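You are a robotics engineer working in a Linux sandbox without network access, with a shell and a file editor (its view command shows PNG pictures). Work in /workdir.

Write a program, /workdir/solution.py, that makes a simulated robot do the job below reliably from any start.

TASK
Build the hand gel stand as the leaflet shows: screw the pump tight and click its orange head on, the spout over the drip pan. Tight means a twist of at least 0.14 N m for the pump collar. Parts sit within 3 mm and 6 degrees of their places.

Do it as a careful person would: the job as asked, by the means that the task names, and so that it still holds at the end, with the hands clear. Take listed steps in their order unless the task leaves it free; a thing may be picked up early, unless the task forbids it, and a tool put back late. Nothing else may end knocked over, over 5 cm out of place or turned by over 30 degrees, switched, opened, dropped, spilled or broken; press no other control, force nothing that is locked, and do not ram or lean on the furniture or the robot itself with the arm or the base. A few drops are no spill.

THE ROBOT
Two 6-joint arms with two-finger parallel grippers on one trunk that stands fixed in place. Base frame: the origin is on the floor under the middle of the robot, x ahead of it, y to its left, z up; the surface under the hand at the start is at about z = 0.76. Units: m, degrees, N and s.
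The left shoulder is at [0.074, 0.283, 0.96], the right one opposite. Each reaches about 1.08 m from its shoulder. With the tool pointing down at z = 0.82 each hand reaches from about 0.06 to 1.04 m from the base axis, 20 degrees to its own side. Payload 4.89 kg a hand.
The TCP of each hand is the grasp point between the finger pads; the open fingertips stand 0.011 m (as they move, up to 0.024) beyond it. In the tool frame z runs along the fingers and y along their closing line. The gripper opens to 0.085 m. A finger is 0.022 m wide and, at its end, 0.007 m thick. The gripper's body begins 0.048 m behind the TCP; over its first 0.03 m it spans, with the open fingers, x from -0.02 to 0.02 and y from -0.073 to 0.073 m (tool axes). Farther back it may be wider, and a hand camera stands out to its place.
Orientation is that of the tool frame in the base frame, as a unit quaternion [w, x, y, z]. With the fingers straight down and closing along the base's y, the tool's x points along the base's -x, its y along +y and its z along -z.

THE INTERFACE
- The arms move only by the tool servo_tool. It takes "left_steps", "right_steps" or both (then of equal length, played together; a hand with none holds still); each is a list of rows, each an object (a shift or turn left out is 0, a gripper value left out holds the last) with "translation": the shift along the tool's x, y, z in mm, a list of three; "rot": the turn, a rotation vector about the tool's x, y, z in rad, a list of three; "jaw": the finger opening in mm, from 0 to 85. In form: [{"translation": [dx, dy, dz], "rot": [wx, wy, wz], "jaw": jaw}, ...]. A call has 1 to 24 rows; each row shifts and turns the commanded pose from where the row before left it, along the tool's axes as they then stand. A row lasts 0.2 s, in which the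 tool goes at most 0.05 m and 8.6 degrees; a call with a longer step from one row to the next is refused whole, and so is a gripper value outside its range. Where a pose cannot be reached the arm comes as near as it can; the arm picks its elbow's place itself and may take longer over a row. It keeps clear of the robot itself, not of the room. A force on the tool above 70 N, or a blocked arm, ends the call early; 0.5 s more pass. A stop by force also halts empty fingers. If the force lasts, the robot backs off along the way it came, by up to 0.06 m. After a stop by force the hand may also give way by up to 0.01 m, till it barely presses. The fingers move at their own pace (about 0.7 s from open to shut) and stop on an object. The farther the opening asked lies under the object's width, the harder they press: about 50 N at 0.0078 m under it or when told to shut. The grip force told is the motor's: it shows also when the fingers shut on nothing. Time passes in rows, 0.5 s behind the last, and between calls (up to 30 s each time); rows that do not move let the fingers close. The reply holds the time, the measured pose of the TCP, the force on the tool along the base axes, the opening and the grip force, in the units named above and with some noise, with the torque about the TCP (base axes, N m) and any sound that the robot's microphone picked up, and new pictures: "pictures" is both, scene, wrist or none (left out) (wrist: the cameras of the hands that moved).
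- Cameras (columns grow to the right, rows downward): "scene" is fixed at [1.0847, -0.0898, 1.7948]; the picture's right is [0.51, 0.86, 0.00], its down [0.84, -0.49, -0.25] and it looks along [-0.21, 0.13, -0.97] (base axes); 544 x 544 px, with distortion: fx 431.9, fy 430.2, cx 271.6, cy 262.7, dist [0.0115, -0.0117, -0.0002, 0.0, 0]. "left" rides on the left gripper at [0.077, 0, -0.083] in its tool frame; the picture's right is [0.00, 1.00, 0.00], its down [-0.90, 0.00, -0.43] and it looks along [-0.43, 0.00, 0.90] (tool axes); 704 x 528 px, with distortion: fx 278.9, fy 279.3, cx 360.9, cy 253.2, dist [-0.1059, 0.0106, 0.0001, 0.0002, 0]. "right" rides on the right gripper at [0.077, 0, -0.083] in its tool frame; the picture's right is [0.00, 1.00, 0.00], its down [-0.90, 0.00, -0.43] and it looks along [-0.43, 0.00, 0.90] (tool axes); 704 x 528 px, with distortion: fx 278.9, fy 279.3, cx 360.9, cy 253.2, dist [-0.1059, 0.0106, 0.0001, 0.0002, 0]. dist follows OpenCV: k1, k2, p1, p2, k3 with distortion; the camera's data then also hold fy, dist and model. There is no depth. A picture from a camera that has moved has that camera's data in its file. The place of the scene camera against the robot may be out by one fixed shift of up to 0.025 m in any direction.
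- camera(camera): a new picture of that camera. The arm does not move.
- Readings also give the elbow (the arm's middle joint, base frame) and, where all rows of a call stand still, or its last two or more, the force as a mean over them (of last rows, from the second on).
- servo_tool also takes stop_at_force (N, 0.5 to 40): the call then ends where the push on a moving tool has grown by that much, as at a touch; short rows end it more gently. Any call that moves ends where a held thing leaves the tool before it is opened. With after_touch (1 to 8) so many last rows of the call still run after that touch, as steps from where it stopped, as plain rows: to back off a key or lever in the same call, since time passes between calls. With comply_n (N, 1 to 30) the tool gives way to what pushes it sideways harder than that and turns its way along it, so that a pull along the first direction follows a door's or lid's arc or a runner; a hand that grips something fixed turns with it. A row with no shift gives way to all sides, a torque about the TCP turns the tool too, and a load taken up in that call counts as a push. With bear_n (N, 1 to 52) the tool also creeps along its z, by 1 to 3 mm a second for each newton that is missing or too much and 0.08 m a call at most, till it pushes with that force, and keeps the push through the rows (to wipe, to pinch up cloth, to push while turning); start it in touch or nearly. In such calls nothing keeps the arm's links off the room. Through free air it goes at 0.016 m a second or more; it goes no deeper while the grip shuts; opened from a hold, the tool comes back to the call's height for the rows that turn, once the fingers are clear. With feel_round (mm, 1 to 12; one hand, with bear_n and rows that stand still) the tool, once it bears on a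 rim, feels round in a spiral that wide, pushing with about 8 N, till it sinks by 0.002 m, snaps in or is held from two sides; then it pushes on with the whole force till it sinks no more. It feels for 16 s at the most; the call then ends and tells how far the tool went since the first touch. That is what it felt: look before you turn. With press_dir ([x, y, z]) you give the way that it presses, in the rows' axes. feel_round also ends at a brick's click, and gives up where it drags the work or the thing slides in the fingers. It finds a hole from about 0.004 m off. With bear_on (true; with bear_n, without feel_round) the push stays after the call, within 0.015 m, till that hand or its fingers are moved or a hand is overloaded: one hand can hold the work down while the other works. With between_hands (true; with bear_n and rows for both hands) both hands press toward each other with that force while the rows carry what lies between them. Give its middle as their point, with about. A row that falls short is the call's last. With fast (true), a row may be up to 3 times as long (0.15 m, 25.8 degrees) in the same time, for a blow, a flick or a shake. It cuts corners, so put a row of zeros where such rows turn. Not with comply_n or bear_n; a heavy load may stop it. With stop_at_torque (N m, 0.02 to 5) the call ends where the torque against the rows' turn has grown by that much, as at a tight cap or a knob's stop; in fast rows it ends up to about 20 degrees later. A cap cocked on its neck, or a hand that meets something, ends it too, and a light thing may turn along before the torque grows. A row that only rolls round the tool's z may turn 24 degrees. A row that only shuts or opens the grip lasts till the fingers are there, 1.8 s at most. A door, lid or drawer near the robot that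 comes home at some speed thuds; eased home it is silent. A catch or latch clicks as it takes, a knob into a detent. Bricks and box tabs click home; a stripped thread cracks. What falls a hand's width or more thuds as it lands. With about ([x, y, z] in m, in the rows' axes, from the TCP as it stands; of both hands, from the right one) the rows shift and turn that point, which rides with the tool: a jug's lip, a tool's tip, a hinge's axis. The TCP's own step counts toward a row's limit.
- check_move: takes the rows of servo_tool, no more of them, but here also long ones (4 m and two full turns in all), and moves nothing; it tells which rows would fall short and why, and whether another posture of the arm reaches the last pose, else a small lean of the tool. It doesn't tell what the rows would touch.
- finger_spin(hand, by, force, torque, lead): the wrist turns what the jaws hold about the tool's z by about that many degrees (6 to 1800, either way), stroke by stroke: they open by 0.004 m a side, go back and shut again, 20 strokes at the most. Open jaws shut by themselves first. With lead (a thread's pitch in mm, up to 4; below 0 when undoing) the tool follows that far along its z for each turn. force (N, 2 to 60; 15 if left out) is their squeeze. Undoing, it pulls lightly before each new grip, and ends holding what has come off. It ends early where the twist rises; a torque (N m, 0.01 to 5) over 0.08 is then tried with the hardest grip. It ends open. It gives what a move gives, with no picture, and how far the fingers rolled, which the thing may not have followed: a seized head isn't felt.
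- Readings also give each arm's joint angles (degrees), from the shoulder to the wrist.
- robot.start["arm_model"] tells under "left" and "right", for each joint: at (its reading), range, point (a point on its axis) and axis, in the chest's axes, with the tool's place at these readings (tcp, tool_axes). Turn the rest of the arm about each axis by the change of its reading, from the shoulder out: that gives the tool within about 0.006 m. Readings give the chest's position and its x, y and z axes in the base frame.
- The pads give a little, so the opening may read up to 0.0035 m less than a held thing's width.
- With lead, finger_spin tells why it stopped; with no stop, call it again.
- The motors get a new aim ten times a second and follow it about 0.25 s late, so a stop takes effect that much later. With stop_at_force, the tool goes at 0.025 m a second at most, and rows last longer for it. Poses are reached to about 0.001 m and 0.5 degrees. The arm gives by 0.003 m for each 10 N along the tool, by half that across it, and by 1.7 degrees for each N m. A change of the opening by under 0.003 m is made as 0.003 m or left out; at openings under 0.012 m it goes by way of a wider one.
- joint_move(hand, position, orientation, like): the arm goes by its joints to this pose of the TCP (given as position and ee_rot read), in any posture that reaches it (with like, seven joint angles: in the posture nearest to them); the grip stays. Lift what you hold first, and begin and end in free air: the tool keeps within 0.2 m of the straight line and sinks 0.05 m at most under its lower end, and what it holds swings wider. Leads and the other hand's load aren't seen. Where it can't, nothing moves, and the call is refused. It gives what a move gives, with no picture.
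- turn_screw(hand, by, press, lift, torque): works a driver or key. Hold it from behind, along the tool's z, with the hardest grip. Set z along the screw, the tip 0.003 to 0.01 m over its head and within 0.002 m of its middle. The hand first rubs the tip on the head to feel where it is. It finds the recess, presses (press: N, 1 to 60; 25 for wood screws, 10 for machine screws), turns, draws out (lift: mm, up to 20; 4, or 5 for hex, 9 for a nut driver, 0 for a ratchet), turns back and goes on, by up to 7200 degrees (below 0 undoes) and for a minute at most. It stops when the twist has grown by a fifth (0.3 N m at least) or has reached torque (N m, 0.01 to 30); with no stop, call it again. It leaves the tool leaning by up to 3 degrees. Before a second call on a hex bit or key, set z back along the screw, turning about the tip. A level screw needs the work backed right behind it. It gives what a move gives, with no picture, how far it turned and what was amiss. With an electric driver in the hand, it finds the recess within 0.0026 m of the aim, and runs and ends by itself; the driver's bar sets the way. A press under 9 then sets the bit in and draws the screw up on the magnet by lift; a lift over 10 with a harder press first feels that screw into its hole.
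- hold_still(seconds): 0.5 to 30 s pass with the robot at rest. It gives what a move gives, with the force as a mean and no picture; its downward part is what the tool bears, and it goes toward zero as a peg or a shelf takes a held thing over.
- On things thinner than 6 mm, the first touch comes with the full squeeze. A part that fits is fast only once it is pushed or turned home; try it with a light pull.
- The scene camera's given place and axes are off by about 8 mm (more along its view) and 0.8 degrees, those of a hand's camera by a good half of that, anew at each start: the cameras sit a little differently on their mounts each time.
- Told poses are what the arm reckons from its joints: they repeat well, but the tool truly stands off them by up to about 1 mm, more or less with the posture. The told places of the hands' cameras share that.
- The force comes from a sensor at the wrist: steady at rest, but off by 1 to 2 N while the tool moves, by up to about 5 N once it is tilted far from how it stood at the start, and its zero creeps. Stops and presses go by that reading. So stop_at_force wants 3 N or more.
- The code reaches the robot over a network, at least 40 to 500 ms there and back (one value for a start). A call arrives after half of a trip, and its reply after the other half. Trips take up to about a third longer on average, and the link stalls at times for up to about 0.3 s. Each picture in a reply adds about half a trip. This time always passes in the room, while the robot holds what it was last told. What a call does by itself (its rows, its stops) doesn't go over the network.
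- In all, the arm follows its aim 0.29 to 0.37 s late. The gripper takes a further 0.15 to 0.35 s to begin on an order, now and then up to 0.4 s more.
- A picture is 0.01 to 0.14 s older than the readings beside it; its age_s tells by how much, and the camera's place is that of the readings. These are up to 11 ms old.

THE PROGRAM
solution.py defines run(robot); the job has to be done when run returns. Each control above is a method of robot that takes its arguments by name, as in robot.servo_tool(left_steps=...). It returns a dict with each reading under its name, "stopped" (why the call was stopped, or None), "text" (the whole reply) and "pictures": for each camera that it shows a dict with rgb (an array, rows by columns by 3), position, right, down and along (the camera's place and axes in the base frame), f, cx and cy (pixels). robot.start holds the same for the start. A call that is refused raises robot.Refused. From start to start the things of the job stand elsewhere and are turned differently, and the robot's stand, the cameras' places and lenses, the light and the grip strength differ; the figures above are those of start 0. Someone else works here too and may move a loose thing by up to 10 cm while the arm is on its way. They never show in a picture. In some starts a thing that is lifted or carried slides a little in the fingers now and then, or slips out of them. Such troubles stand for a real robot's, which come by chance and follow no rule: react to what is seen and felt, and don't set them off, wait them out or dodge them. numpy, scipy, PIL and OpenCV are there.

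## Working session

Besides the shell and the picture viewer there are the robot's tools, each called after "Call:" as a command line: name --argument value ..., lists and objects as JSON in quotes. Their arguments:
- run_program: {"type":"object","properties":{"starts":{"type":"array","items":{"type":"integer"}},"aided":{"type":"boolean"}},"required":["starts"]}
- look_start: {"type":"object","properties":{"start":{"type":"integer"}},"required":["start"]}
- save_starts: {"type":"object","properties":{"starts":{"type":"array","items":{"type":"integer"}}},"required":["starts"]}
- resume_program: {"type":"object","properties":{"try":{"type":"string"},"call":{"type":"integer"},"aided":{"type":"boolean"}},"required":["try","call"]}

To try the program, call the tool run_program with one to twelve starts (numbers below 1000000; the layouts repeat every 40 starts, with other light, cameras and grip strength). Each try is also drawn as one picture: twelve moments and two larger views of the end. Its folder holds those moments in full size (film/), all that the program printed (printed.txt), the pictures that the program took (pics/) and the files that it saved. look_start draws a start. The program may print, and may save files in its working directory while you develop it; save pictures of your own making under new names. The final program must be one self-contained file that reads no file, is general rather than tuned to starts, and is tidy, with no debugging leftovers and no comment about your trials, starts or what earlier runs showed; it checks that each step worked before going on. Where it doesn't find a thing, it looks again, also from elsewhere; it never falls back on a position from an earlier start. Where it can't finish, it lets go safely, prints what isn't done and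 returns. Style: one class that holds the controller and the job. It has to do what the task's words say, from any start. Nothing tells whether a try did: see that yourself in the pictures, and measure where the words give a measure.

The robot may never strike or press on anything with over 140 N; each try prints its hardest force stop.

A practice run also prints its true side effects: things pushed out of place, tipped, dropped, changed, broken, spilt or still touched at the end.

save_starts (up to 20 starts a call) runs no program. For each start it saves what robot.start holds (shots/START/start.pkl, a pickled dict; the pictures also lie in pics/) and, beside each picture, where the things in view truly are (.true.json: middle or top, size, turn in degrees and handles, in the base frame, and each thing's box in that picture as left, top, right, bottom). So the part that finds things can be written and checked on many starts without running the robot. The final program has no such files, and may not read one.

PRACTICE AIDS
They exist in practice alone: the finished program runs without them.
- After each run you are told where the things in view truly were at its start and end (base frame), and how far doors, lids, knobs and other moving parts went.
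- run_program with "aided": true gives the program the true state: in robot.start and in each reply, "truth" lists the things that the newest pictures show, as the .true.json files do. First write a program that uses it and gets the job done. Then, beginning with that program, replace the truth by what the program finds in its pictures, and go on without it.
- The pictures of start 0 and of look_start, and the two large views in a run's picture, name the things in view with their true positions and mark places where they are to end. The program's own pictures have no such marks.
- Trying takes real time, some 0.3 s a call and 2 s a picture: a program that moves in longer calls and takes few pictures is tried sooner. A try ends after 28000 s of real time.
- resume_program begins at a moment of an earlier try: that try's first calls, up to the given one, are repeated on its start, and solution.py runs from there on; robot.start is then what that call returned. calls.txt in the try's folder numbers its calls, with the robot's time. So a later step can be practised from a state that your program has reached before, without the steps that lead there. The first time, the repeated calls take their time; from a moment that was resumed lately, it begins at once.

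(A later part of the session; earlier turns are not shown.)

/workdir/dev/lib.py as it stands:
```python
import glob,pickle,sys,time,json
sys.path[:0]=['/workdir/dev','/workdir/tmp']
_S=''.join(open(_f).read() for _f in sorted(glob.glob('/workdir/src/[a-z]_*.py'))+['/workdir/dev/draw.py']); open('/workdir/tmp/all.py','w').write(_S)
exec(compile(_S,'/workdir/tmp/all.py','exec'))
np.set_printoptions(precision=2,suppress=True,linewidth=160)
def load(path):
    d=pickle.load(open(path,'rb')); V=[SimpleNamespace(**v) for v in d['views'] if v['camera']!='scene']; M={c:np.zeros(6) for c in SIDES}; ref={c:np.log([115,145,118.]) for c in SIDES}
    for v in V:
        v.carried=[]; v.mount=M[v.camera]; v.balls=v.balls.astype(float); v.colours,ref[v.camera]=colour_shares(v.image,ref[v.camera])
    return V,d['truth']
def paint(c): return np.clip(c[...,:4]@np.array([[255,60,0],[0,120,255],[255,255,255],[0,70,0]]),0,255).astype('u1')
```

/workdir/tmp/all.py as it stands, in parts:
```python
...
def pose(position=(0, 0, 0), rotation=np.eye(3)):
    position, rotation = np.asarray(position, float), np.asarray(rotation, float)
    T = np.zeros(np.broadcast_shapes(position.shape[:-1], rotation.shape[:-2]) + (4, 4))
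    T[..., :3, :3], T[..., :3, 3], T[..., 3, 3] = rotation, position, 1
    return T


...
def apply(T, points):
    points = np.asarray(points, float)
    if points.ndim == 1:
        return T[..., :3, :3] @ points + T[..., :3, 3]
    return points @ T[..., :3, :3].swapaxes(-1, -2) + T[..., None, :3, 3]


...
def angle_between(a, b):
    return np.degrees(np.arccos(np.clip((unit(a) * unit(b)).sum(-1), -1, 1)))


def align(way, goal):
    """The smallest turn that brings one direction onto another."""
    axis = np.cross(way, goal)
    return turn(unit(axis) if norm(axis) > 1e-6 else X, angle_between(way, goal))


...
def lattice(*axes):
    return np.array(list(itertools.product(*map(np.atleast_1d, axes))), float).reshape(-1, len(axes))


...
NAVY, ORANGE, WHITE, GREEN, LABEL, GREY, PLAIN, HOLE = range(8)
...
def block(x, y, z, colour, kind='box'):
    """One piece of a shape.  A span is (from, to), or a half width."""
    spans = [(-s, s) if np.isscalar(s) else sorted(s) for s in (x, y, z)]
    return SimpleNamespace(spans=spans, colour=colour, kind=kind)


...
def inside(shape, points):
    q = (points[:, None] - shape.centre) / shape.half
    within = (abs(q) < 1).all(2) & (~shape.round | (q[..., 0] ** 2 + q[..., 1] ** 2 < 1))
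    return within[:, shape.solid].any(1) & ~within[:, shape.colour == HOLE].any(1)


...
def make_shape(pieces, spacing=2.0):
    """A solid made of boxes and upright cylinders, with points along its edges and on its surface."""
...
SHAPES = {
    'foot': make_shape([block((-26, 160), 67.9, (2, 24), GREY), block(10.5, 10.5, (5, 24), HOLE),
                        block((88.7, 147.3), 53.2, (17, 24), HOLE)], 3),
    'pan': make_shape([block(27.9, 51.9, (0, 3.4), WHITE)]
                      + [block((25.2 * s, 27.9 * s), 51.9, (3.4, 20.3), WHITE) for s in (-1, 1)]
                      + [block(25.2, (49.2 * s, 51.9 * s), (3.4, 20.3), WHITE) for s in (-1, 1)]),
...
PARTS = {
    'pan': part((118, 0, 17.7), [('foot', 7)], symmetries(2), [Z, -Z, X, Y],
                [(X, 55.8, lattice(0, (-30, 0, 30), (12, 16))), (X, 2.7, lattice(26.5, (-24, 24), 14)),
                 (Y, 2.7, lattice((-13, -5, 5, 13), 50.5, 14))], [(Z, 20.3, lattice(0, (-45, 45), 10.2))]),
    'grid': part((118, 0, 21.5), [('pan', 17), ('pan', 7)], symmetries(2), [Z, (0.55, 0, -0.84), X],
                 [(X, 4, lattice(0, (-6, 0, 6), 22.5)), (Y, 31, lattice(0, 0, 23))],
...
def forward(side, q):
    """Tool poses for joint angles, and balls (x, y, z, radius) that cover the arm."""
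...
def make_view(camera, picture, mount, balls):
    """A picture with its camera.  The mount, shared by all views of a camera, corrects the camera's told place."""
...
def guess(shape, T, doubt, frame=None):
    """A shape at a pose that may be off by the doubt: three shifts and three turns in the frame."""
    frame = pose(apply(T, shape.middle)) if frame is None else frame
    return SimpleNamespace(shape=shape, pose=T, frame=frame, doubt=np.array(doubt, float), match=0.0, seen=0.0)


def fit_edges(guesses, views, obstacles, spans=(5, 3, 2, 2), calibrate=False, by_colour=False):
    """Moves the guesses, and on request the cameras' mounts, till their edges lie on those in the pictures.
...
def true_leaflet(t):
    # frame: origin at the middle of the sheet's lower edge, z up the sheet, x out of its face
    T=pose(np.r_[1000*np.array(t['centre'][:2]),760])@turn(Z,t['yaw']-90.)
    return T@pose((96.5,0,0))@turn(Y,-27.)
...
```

Call:
run_program --starts '[14,18,1,26,10]' --aided true

```text
start 14: the program ran to its end; ended at 371 s after 296 calls; force stops 0; side effects: none; picture: runs/040_start14/film.png
truly, at the start (base frame, m): drip pan middle [0.995, -0.385, 0.77], turned 72.0 degrees; drip grid middle [0.706, -0.404, 0.785], turned -124.0 degrees; square post middle [0.695, -0.28, 0.866], turned 90.0 degrees; bottle cradle middle [0.874, -0.264, 0.786], turned 111.0 degrees; spacer sleeve middle [0.835, -0.517, 0.774], turned 37.0 degrees; empty refill bottle middle [0.639, 0.204, 0.826], turned -4.0 degrees; neck ring middle [0.855, 0.175, 0.781], turned 81.0 degrees; hand gel sign middle [0.591, 0.083, 0.781], turned -87.0 degrees; pump collar middle [0.756, 0.028, 0.788], turned 145.0 degrees; pump head middle [0.98, -0.059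, 0.769], turned -27.0 degrees; gel stand leaflet middle [0.467, -0.039, 0.893], turned 93.0 degrees
truly, at the end (base frame, m): drip pan middle [0.995, -0.385, 0.77], turned 72.0 degrees; drip grid middle [0.706, -0.404, 0.785], turned -124.0 degrees; square post middle [0.695, -0.28, 0.866], turned 90.0 degrees; bottle cradle middle [0.874, -0.264, 0.786], turned 111.0 degrees; spacer sleeve middle [0.835, -0.517, 0.774], turned 37.0 degrees; empty refill bottle middle [0.639, 0.204, 0.826], turned -4.0 degrees; neck ring middle [0.855, 0.175, 0.781], turned 81.0 degrees; hand gel sign middle [0.586, 0.079, 0.771], turned -81.0 degrees; pump collar middle [0.745, 0.015, 0.788], turned -134.0 degrees; pump head middle [0.98, -0.059, 0.769], turned -27.0 degrees; travel wipe sachet middle [1.048, -0.688, 0.815], turned 102.0 degrees; wet wipe pack middle [1.066, -0.638, 0.785], turned 140.0 degrees; wet wipe pack middle [0.899, -0.659, 0.836], turned 173.0 degrees; wet wipe pack middle [0.986, -0.709, 0.785], turned 143.0 degrees; kitchen scale middle [0.76, 0.35, 0.769], turned 90.0 degrees; spray bottle middle [0.42, 0.59, 0.895], turned -70.0 degrees
truly, parts that move: kitchen scale tare button slides from 0 (shut) to 2 (open) mm: -0 at the start, -0 to -0 on the way, -0 at the end
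depth 92 free across 24 along -15 below 90 radial 92 shift -0.1 
depth 82 free across 25 along -15 below 89 radial 90 shift 0.0 
depth 70 CONTACT across 209 along -52 below 76 radial 92 shift 1.5 
depth 55 CONTACT across 236 along -67 below 57 radial 88 shift 2.6 
depth 35 CONTACT across 267 along -63 below 36 radial 73 shift 1.7 
depth 10 CONTACT across 263 along -57 below 12 radial 58 shift 4.1

start 18: the program ran to its end; ended at 374 s after 402 calls; force stops 0; side effects: none; picture: runs/040_start18/film.png
truly, at the start (base frame, m): drip pan middle [1.003, -0.009, 0.77], turned 172.0 degrees; drip grid middle [0.697, -0.382, 0.78], turned 162.0 degrees; square post middle [0.695, -0.18, 0.866], turned 90.0 degrees; bottle cradle middle [0.913, -0.161, 0.786], turned 65.0 degrees; spacer sleeve middle [0.671, -0.286, 0.799], turned 8.0 degrees; empty refill bottle middle [0.8, 0.12, 0.826], turned 94.0 degrees; neck ring middle [0.861, 0.269, 0.781], turned 52.0 degrees; hand gel sign middle [0.663, 0.198, 0.816], turned 136.0 degrees; pump collar middle [0.638, -0.179, 0.788], turned -81.0 degrees; pump head middle [0.953, 0.073, 0.78], turned 106.0 degrees; kitchen scale middle [0.76, 0.45, 0.769], turned 90.0 degrees; gel stand leaflet middle [0.448, 0.105, 0.893], turned 94.0 degrees; kitchen scale tare button middle [0.846, 0.505, 0.779], slid to -0.0 (shut 0.0, open 0.002); green parts board middle [0.79, -0.03, 0.808], turned 90.0 degrees; gel stand foot middle [0.807, -0.03, 0.783], turned 90.0 degrees
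truly, at the end (base frame, m): drip pan middle [1.003, -0.009, 0.77], turned 172.0 degrees; drip grid middle [0.697, -0.382, 0.78], turned 162.0 degrees; square post middle [0.695, -0.18, 0.866], turned 90.0 degrees; bottle cradle middle [0.913, -0.161, 0.786], turned 65.0 degrees; spacer sleeve middle [0.671, -0.286, 0.799], turned 8.0 degrees; empty refill bottle middle [0.8, 0.12, 0.826], turned 94.0 degrees; neck ring middle [0.861, 0.269, 0.781], turned 52.0 degrees; hand gel sign middle [0.663, 0.198, 0.816], turned 136.0 degrees; pump collar middle [0.638, -0.179, 0.788], turned -81.0 degrees; pump head middle [0.953, 0.073, 0.78], turned 106.0 degrees; spray bottle middle [0.42, 0.69, 0.895], turned -70.0 degrees; kitchen scale middle [0.76, 0.45, 0.769], turned 90.0 degrees; gel stand leaflet middle [0.447, 0.115, 0.893], turned 93.0 degrees; sponge middle [0.58, 0.68, 0.776]; filled-in packing slip middle [0.725, 0.67, 0.762], its own corners [[0.755, 0.602, 0.76], [0.77, 0.728, 0.76], [0.695, 0.738, 0.76], [0.68, 0.612, 0.76]], 100% lying open; kitchen scale tare button middle [0.846, 0.505, 0.779], slid to -0.0 (shut 0.0, open 0.002)
truly, parts that move: kitchen scale tare button slides from 0 (shut) to 2 (open) mm: -0 at the start, -0 to -0 on the way, -0 at the end
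depth 92 free across 28 along 44 below 112 radial 120 shift 0.1 
depth 82 free across 27 along 46 below 102 radial 112 shift -0.2 
depth 70 free across 27 along 48 below 92 radial 104 shift 0.1 
depth 55 CONTACT across 217 along 5 below 60 radial 60 shift 1.8 
depth 35 CONTACT across 233 along 1 below 36 radial 36 shift 2.9 
depth 10 CONTACT across 230 along 17 below 11 radial 20 shift 3.7

start 1: the program ran to its end; ended at 526 s after 563 calls; force stops 0; side effects: none; picture: runs/040_start1/film.png
truly, at the start (base frame, m): drip pan middle [1.005, 0.014, 0.779], turned 75.0 degrees; drip grid middle [0.778, -0.27, 0.785], turned -66.0 degrees; square post middle [0.745, -0.13, 0.866], turned 90.0 degrees; bottle cradle middle [0.91, -0.12, 0.786], turned 90.0 degrees; spacer sleeve middle [0.793, -0.172, 0.799], turned -31.0 degrees; empty refill bottle middle [0.85, 0.17, 0.826], turned 94.0 degrees; neck ring middle [0.971, 0.329, 0.781], turned -7.0 degrees; hand gel sign middle [0.711, 0.232, 0.816], turned 13.0 degrees; pump collar middle [0.685, -0.129, 0.788], turned -106.0 degrees; pump head middle [0.952, 0.223, 0.78], turned -22.0 degrees; gel stand leaflet middle [0.499, 0.084, 0.893], turned 94.0 degrees
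truly, at the end (base frame, m): drip pan middle [1.005, 0.014, 0.779], turned 75.0 degrees; drip grid middle [0.778, -0.27, 0.785], turned -66.0 degrees; square post middle [0.745, -0.13, 0.866], turned 90.0 degrees; bottle cradle middle [0.91, -0.12, 0.786], turned 90.0 degrees; spacer sleeve middle [0.793, -0.172, 0.799], turned -31.0 degrees; empty refill bottle middle [0.85, 0.17, 0.826], turned 94.0 degrees; neck ring middle [0.971, 0.329, 0.781], turned -7.0 degrees; hand gel sign middle [0.711, 0.232, 0.816], turned 13.0 degrees; pump collar middle [0.685, -0.129, 0.788], turned -106.0 degrees; pump head middle [0.952, 0.223, 0.78], turned -22.0 degrees; wet wipe pack middle [1.116, -0.488, 0.785], turned 140.0 degrees; gel stand leaflet middle [0.498, 0.091, 0.893], turned 93.0 degrees; kitchen scale middle [0.81, 0.5, 0.769], turned 90.0 degrees; travel wipe sachet middle [1.097, -0.538, 0.815], turned 102.0 degrees; wet wipe pack middle [0.948, -0.509, 0.836], turned 173.0 degrees; spray bottle middle [0.47, 0.74, 0.895], turned -70.0 degrees
truly, parts that move: kitchen scale tare button slides from 0 (shut) to 2 (open) mm: -0 at the start, -0 to -0 on the way, -0 at the end
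depth 92 free across 25 along 71 below 121 radial 141 shift -0.2 
depth 82 free across 24 along 73 below 112 radial 134 shift -0.1 
depth 70 free across 25 along 76 below 101 radial 126 shift -0.1 
depth 55 free across 25 along 78 below 86 radial 117 shift -0.0 
depth 35 CONTACT across 45 along 79 below 64 radial 102 shift 2.1 
depth 10 CONTACT across 222 along 34 below 27 radial 43 shift 1.5

start 26: the program ran to its end; ended at 696 s after 648 calls; force stops 0; side effects: gs post is still touched; picture: runs/040_start26/film.png
truly, at the start (base frame, m): drip pan middle [0.919, -0.148, 0.781], turned -31.0 degrees; drip grid middle [0.668, -0.198, 0.78], turned -106.0 degrees; square post middle [0.745, -0.08, 0.866], turned 90.0 degrees; bottle cradle middle [0.901, -0.046, 0.786], turned -93.0 degrees; spacer sleeve middle [0.829, -0.226, 0.799], turned -6.0 degrees; empty refill bottle middle [0.857, 0.182, 0.826], turned 82.0 degrees; neck ring middle [0.888, 0.351, 0.781], turned 41.0 degrees; hand gel sign middle [0.643, 0.214, 0.786], turned -90.0 degrees; pump collar middle [0.684, -0.028, 0.776], turned -37.0 degrees; pump head middle [0.926, 0.234, 0.78], turned -9.0 degrees; gel stand leaflet middle [0.52, 0.11, 0.893], turned 90.0 degrees; green parts board middle [0.84, 0.07, 0.808], turned 90.0 degrees; gel stand foot middle [0.857, 0.07, 0.783], turned 90.0 degrees
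truly, at the end (base frame, m): drip pan middle [0.827, -0.066, 0.783], turned -40.0 degrees; drip grid middle [0.593, -0.119, 0.78], turned -111.0 degrees; square post middle [0.656, 0.038, 0.867], turned 80.0 degrees; bottle cradle middle [0.822, 0.036, 0.787], turned -103.0 degrees; spacer sleeve middle [0.725, -0.13, 0.799], turned -14.0 degrees; empty refill bottle middle [0.814, 0.27, 0.827], turned 72.0 degrees; neck ring middle [0.874, 0.432, 0.781], turned 31.0 degrees; hand gel sign middle [0.603, 0.252, 0.802], turned -95.0 degrees; pump collar middle [0.597, 0.055, 0.786], turned -3.0 degrees; pump head middle [0.891, 0.31, 0.78], turned -19.0 degrees; gel stand foot middle [0.797, 0.16, 0.783], turned 81.0 degrees; green parts board middle [0.779, 0.164, 0.808], turned 80.0 degrees; gel stand leaflet middle [0.499, 0.119, 0.893], turned 85.0 degrees; kitchen scale middle [0.816, 0.576, 0.769], turned 80.0 degrees; kitchen scale tare button middle [0.91, 0.616, 0.779], slid to -0.0 (shut 0.0, open 0.002)
truly, parts that move: kitchen scale tare button slides from 0 (shut) to 2 (open) mm: -0 at the start, -0 to -0 on the way, -0 at the end
depth 92 free across 26 along 88 below 127 radial 154 shift -0.6 
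depth 82 free across 26 along 88 below 127 radial 154 shift 0.1 
depth 70 free across 27 along 92 below 108 radial 142 shift 0.4 
depth 55 free across 27 along 95 below 93 radial 133 shift 0.6 
depth 35 CONTACT across 30 along 99 below 68 radial 120 shift 2.6 
depth 10 CONTACT across 23 along 108 below 47 radial 118 shift 1.8

start 10: the program ran to its end; ended at 482 s after 537 calls; force stops 0; side effects: none; picture: runs/040_start10/film.png
truly, at the start (base frame, m): drip pan middle [0.771, -0.262, 0.781], turned -3.0 degrees; drip grid middle [0.586, -0.298, 0.785], turned -94.0 degrees; square post middle [0.645, -0.18, 0.866], turned 90.0 degrees; bottle cradle middle [0.942, -0.155, 0.78], turned -143.0 degrees; spacer sleeve middle [0.712, -0.346, 0.799], turned -68.0 degrees; empty refill bottle middle [0.75, 0.12, 0.826], turned 94.0 degrees; neck ring middle [0.935, 0.071, 0.77], turned -172.0 degrees; hand gel sign middle [0.733, 0.202, 0.816], turned -23.0 degrees; pump collar middle [0.577, -0.009, 0.776], turned 137.0 degrees; pump head middle [0.84, 0.239, 0.78], turned 20.0 degrees; gel stand leaflet middle [0.401, 0.025, 0.893], turned 91.0 degrees; green parts board middle [0.74, -0.03, 0.808], turned 90.0 degrees; gel stand foot middle [0.757, -0.03, 0.783], turned 90.0 degrees; wet wipe pack middle [0.742, -0.512, 0.785], turned 176.0 degrees; wet wipe pack middle [0.758, -0.615, 0.876], turned 93.0 degrees; wet wipe pack middle [0.848, -0.559, 0.836], turned 173.0 degrees
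truly, at the end (base frame, m): drip pan middle [0.771, -0.262, 0.781], turned -3.0 degrees; drip grid middle [0.586, -0.298, 0.785], turned -94.0 degrees; square post middle [0.645, -0.18, 0.866], turned 90.0 degrees; bottle cradle middle [0.942, -0.155, 0.78], turned -143.0 degrees; spacer sleeve middle [0.712, -0.346, 0.799], turned -68.0 degrees; empty refill bottle middle [0.75, 0.12, 0.826], turned 94.0 degrees; neck ring middle [0.935, 0.071, 0.77], turned -172.0 degrees; hand gel sign middle [0.733, 0.202, 0.816], turned -23.0 degrees; pump collar middle [0.577, -0.009, 0.776], turned 137.0 degrees; pump head middle [0.84, 0.239, 0.78], turned 20.0 degrees; gel stand leaflet middle [0.348, 0.064, 0.893], turned 60.0 degrees; kitchen scale middle [0.71, 0.45, 0.769], turned 90.0 degrees; wet wipe pack middle [1.016, -0.538, 0.785], turned 140.0 degrees; sponge middle [0.53, 0.68, 0.776]; wet wipe pack middle [0.848, -0.559, 0.836], turned 173.0 degrees; kitchen scale tare button middle [0.796, 0.505, 0.779], slid to -0.0 (shut 0.0, open 0.002)
truly, parts that move: kitchen scale tare button slides from 0 (shut) to 2 (open) mm: -0 at the start, -0 to -0 on the way, -0 at the end
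depth 92 free across 25 along -46 below 91 radial 102 shift -0.1 
depth 82 free across 25 along -43 below 81 radial 92 shift -0.0 
depth 70 CONTACT across 153 along -72 below 67 radial 99 shift 1.9 
depth 55 CONTACT across 175 along -82 below 53 radial 98 shift 2.2 
depth 35 free across 27 along -41 below 31 radial 52 shift -0.6 
depth 10 free across 30 along -44 below -1 radial 44 shift -0.8
```

```bash
cd /workdir; ls runs/040_start14 runs/040_start14/film; ls runs/040_start14/pics | head -3; tail -n 12 runs/040_start14/moves.txt | cut -c1-150; python - <<'E'
import cv2,glob,numpy as np
fs=sorted(glob.glob('/workdir/runs/040_start14/film/*.png')); ims=[cv2.imread(f) for f in fs]; print([i.shape for i in ims][-4:])
cv2.imwrite('/workdir/tmp/m.png',np.hstack([cv2.resize(i,(int(i.shape[1]*520/i.shape[0]),520)) for i in ims[-3:]]))
E
```

```text
runs/040_start14:
calls.txt
film
film.png
moves.txt
pics
printed.txt
solution.py
views

runs/040_start14/film:
00_0s.png
01_27s.png
02_47s.png
03_72s.png
04_92s.png
05_119s.png
06_139s.png
07_175s.png
08_206s.png
09_256s.png
10_300s.png
11_371s.png
000_left.json
000_left.png
000_right.json
276 344.5 r 9 run <module> [1093.8 -614.5 1180.5] gap 9.1/0 F [ 1.4 -1.   0.8] M 0.05 0.08 0.06  
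278 347.3 r 5 travel run [1106.9 -604.  1114.1] gap 9.1/0 F [ 1.1 -0.8  0.8] M 0.08 0.11 0.10  
279 348.9 r 3 run <module> [1109.9 -589.  1111.3] gap 9.1/0 F [ 1.5 -0.7  0.8] M 0.06 0.09 0.06  
281 351.1 r 3 run <module> [1112.7 -573.9 1108. ] gap 9.1/0 F [ 1.2 -1.   1. ] M 0.09 0.13 0.18  
283 353.4 r 3 run <module> [1115.2 -559.1 1105.8] gap 9.1/0 F [ 1.5 -0.9  1. ] M 0.08 0.11 0.18  
285 356.4 r 6 run <module> [1105.8 -603.3 1116. ] gap 9.1/0 F [ 1.6 -0.3  0.9] M 0.05 0.13 -0.05  
287 359.1 r 5 travel run [1111.7 -602.1 1053.5] gap 9.1/0 F [ 1.3 -0.7  1.1] M 0.10 0.16 0.10  
288 360.8 r 3 run <module> [1114.6 -587.1 1051.4] gap 9.1/0 F [ 1.4 -0.5  0.7] M 0.07 0.10 0.08  
290 363.0 r 3 run <module> [1116.9 -572.1 1049.1] gap 9.1/0 F [ 1.2 -1.   1.1] M 0.08 0.13 0.10  
292 365.3 r 3 run <module> [1118.6 -557.6 1048.2] gap 9.1/0 F [ 1.5 -0.6  0.8] M 0.04 0.02 0.07  
294 367.6 r 3 run <module> [1120.2 -542.6 1046.3] gap 9.1/0 F [ 1.5 -0.9  0.8] M 0.06 0.12 0.09  
296 370.8 r 7 run <module> [1112.9 -603.1 1052.8] gap 9.1/0 F [ 1.1 -0.6  0.5] M 0.04 0.02 0.06  
[(400, 640, 3), (400, 640, 3), (400, 640, 3), (400, 640, 3)]
```

View /workdir/tmp/m.png

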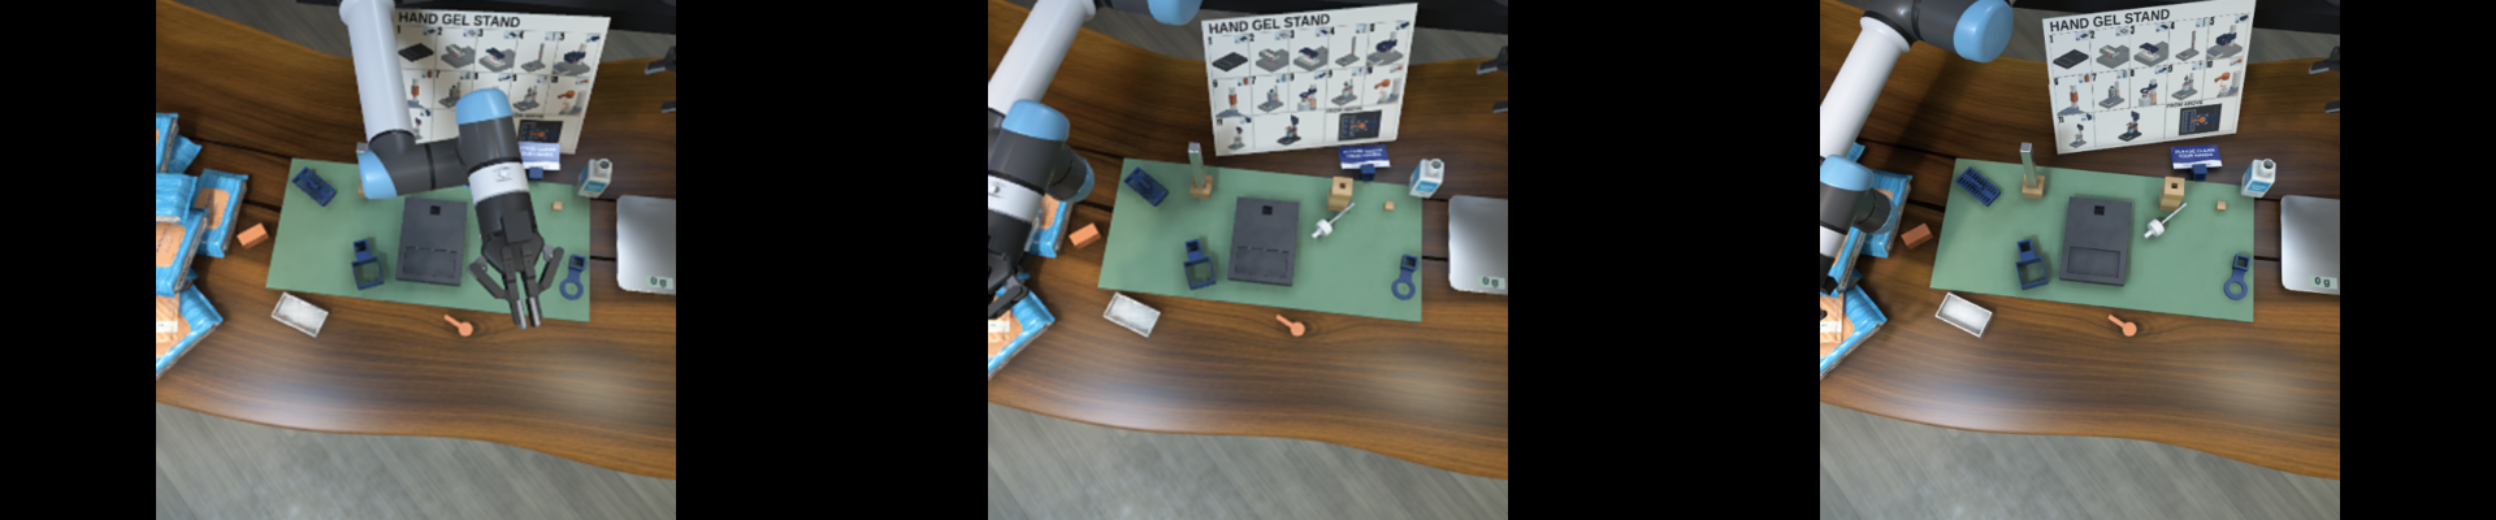

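```bash
cd /workdir; cat runs/040_start14/pics/285_left.json 2>/dev/null | head -c 600; ls runs/040_start14/pics | tail -3; cat > tmp/u4.py <<'E'
exec(open('/workdir/dev/lib.py').read())
import re,os
from scipy.optimize import least_squares
k=int(sys.argv[1]); run=f'runs/040_start{k}'
for f in glob.glob(f'/workdir/shots/{k}/pics/*.true.json'):
    d=json.load(open(f)); d=d if isinstance(d,list) else d.get('things',d)
    for e in d:
        if 'leaflet' in e['name']: L0=true_leaflet(e)
half=make_shape([block(1,(-150,210),(0,297),WHITE)],4); keep=half.edge[:,1]>-145; half.edge=half.edge[keep]; half.edge_way=half.edge_way[keep]
mv={}
for l in open(run+'/moves.txt'):
    m=re.match(r'(\d+) \S+ r \d+ (\S+) \S+ \[(.*?)\]',l)
    if m: mv[int(m[1])]=np.array(m[3].split(),float)
S=np.array([60,-420,960.]); C=(0,-210,297); cur=L0; M0=None; prev=None; out=[]
pics=sorted(glob.glob(run+'/pics/*_left.png'))[1:]
calls=[l for l in open(run+'/calls.txt')]; cams=[int(l.split()[0].rstrip(':')) for l in calls if 'camera' in l]
for n,f in zip(cams,pics):
    d=json.load(open(f[:-4]+'.json')); d['rgb']=cv2.imread(f)[...,::-1]; d.setdefault('f',d.get('fx'))
    v=make_view('left',d,np.zeros(6),np.zeros((1,4)))
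    g=guess(half,cur,(8,8,.1,.05,.05,2),pose(apply(cur,(0,0,0)))); fit_edges([g],[v],[],(8,5,3,2)); cur=g.pose
    if n-1 not in mv or mv[n-1][0]<1000: M0=cur; continue
    r=least_squares(lambda p:forward('right',np.array([p[0],p[1],20,p[1]+100,90,0]))[0][:3,3]-mv[n-1],[0,70]); sw,li=np.radians(r.x)
    o=np.array([np.cos(sw),np.sin(sw),0]); al=o*np.sin(li)+Z*np.cos(li); c=apply(cur@inv(M0)@L0,C); p=c-S-425*al
    co=(p@np.cross(Z,o),p@al,p@(o*np.cos(li)-Z*np.sin(li)))
    if prev is not None and norm(c-prev)>2.2: out.append('%d (%.0f,%.0f,%.0f) d%s'%(n,*co,(c-prev).round().astype(int)[:2].tolist()))
    prev=c
print(k,'; '.join(out[:26]))
E
head -3 runs/040_start14/calls.txt; for k in 14 18 1 10; do python tmp/u4.py $k; done
```

```text
{"position": [0.6163, 0.2971, 1.0608], "right": [-0.3548, -0.6115, 0.7073], "down": [-0.7358, 0.6494, 0.1923], "along": [-0.5768, -0.4522, -0.6803], "f": 278.9, "cx": 360.9, "cy": 253.2, "fy": 279.3, "dist": [-0.1059, 0.0106, 0.0001, 0.0002, 0], "model": "radial", "age_s": 0.032}331_left.png
333_left.json
333_left.png
1 4.3 s servo_tool
2 6.5 s servo_tool
3 8.8 s servo_tool
14 224 (279,-130,78) d[-10, 1]; 228 (271,-121,67) d[1, -2]; 230 (265,-115,68) d[2, -2]; 232 (258,-93,76) d[18, -7]; 234 (254,-79,80) d[10, -2]; 252 (210,-51,78) d[-2, 5]; 254 (209,-48,78) d[0, 4]; 256 (283,-104,77) d[-4, 1]; 267 (259,-72,61) d[3, 0]; 269 (256,-54,66) d[16, -1]; 271 (252,-42,69) d[8, -1]; 275 (246,-36,69) d[0, 4]; 295 (273,-49,13) d[-2, 5]
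18 380 (232,-1,37) d[-1, 2]; 401 (238,-2,10) d[-2, 2]
1 
10 276 (154,-74,69) d[-3, 3]; 323 (175,-84,53) d[-3, 2]; 364 (187,-91,34) d[-4, 1]; 366 (184,-94,32) d[-6, 1]; 368 (181,-94,31) d[-3, 0]; 370 (177,-96,30) d[-5, 1]; 372 (174,-98,28) d[-5, 0]; 374 (172,-99,27) d[-4, 2]; 376 (171,-100,27) d[-3, 3]; 378 (172,-101,26) d[-5, 4]; 380 (173,-102,25) d[-5, 4]; 382 (172,-102,25) d[-4, 3]; 384 (173,-103,24) d[-5, 4]; 386 (173,-104,23) d[-5, 3]; 388 (173,-105,23) d[-4, 3]; 431 (278,-152,38) d[68, -31]
```

```bash
cd /workdir
python - <<'E'
exec(open('/workdir/dev/lib.py').read())
from scipy.spatial import ConvexHull
for n in PARTS:
    sh=SHAPES[n]; g=lattice(*[np.arange(a+.25,b,1.0 if b-a>60 else .5) for a,b in zip(sh.low,sh.high)])[::3]; com=g[inside(sh,g)].mean(0)
    P=np.r_[sh.edge,sh.skin]; H=ConvexHull(P); out=[]
    for eq in H.equations:
        up=-eq[:3]
        if any(angle_between(up@S[:3,:3],u)<4 for u,_,_ in out for S in np.r_[PARTS[n].same,[np.diag([1,-1,1,1.])]]): continue
        h=P@up; c=P[h<h.min()+.5]; B=align(up,Z)[:2,:3]
        try: m=-(ConvexHull(c@B.T).equations@np.r_[B@com,1]).max()
        except Exception: continue
        if m>.5: out.append((up,m,com@up-h.min()))
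    print(n,'com',com.round(1),'| model',PARTS[n].rests.round(2).tolist()); print('    ',' '.join('%s m%.0f h%.0f;'%(u.round(2).tolist(),m,h) for u,m,h in sorted(out,key=lambda o:o[2])[:6]))
E
```

```text
pan com [ 0.7 -0.2  6.1] | model [[0.0, 0.0, 1.0], [-0.0, -0.0, -1.0], [1.0, 0.0, 0.0], [0.0, 1.0, 0.0]]
     [0.0, 0.0, 1.0] m27 h6; [0.0, -0.0, -1.0] m27 h14; [-1.0, 0.0, 0.0] m6 h27; [-0.0, 1.0, 0.0] m6 h52;
grid com [ 0.  -1.5 11.6] | model [[0.0, 0.0, 1.0], [0.55, 0.0, -0.84], [1.0, 0.0, 0.0]]
     [-0.0, 0.0, 1.0] m22 h12; [-0.58, 0.0, -0.82] m8 h15; [-0.0, 0.0, -1.0] m2 h17; [0.98, -0.0, 0.2] m5 h24; [1.0, -0.0, -0.0] m1 h24; [0.0, -0.98, 0.18] m3 h49;
post com [-0.  -0.1 94.8] | model [[0.0, 0.0, 1.0], [1.0, 0.0, 0.0]]
     [-1.0, -0.0, 0.0] m10 h10; [0.0, 0.0, 1.0] m10 h95;
cradle com [29.8 -0.1 14.7] | model [[0.0, 0.0, 1.0], [0.0, 1.0, 0.0]]
     [0.0, 0.0, 1.0] m26 h15; [0.29, -0.96, -0.0] m7 h27; [-0.0, -1.0, 0.0] m2 h28; [1.0, -0.0, 0.0] m15 h45; [-1.0, -0.0, 0.0] m15 h54;
sleeve com [ 0.4  0.4 28. ] | model [[0.0, 0.0, 1.0], [1.0, 0.0, 0.0]]
     [-1.0, -0.0, 0.0] m13 h13; [0.0, 0.0, 1.0] m13 h28;
bottle com [ 0.  -0.  43.9] | model [[0.0, 0.0, 1.0], [1.0, 0.0, 0.0]]
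     [-1.0, 0.0, 0.0] m21 h24; [0.0, 0.0, 1.0] m24 h41; [-0.0, 0.0, -1.0] m13 h66;
ring com [24.3  0.   5.7] | model [[0.0, 0.0, 1.0], [0.21, 0.0, -0.98], [-0.13, 0.99, 0.0]]
     [0.0, 0.0, 1.0] m20 h6; [-0.21, -0.01, -0.98] m12 h12; [0.13, -0.99, -0.0] m6 h20; [0.11, -0.99, -0.11] m1 h20; [0.06, -0.94, -0.33] m1 h21; [1.0, 0.0, 0.0] m6 h39;
pump com [0.  0.  7.3] | model [[1.0, 0.0, 0.0]]
     [-0.98, -0.18, 0.0] m3 h17; [-1.0, -0.06, 0.0] m3 h17; [0.0, -0.0, -1.0] m5 h33; [-0.0, -0.0, 1.0] m2 h87;
head com [ 5.1 -0.  10.4] | model [[0.0, 0.0, 1.0], [-0.0, -0.0, -1.0], [0.2, 0.97, 0.1]]
     [-0.03, -0.03, -1.0] m1 h8; [-0.0, 0.0, 1.0] m8 h10; [-0.2, -0.97, 0.1] m5 h13; [0.93, -0.35, 0.1] m1 h19; [0.97, -0.23, 0.1] m2 h19; [0.99, -0.07, 0.1] m3 h19;
sign com [ 0.1  0.  39.5] | model [[0.0, 0.0, 1.0], [0.98, 0.0, 0.19], [0.0, 0.84, 0.54]]
     [0.98, 0.0, -0.19] m18 h12; [0.0, 0.0, 1.0] m15 h39; [-0.0, 0.54, 0.84] m9 h41; [-0.0, 0.0, -1.0] m2 h49; [-0.0, 1.0, 0.0] m2 h55;
```

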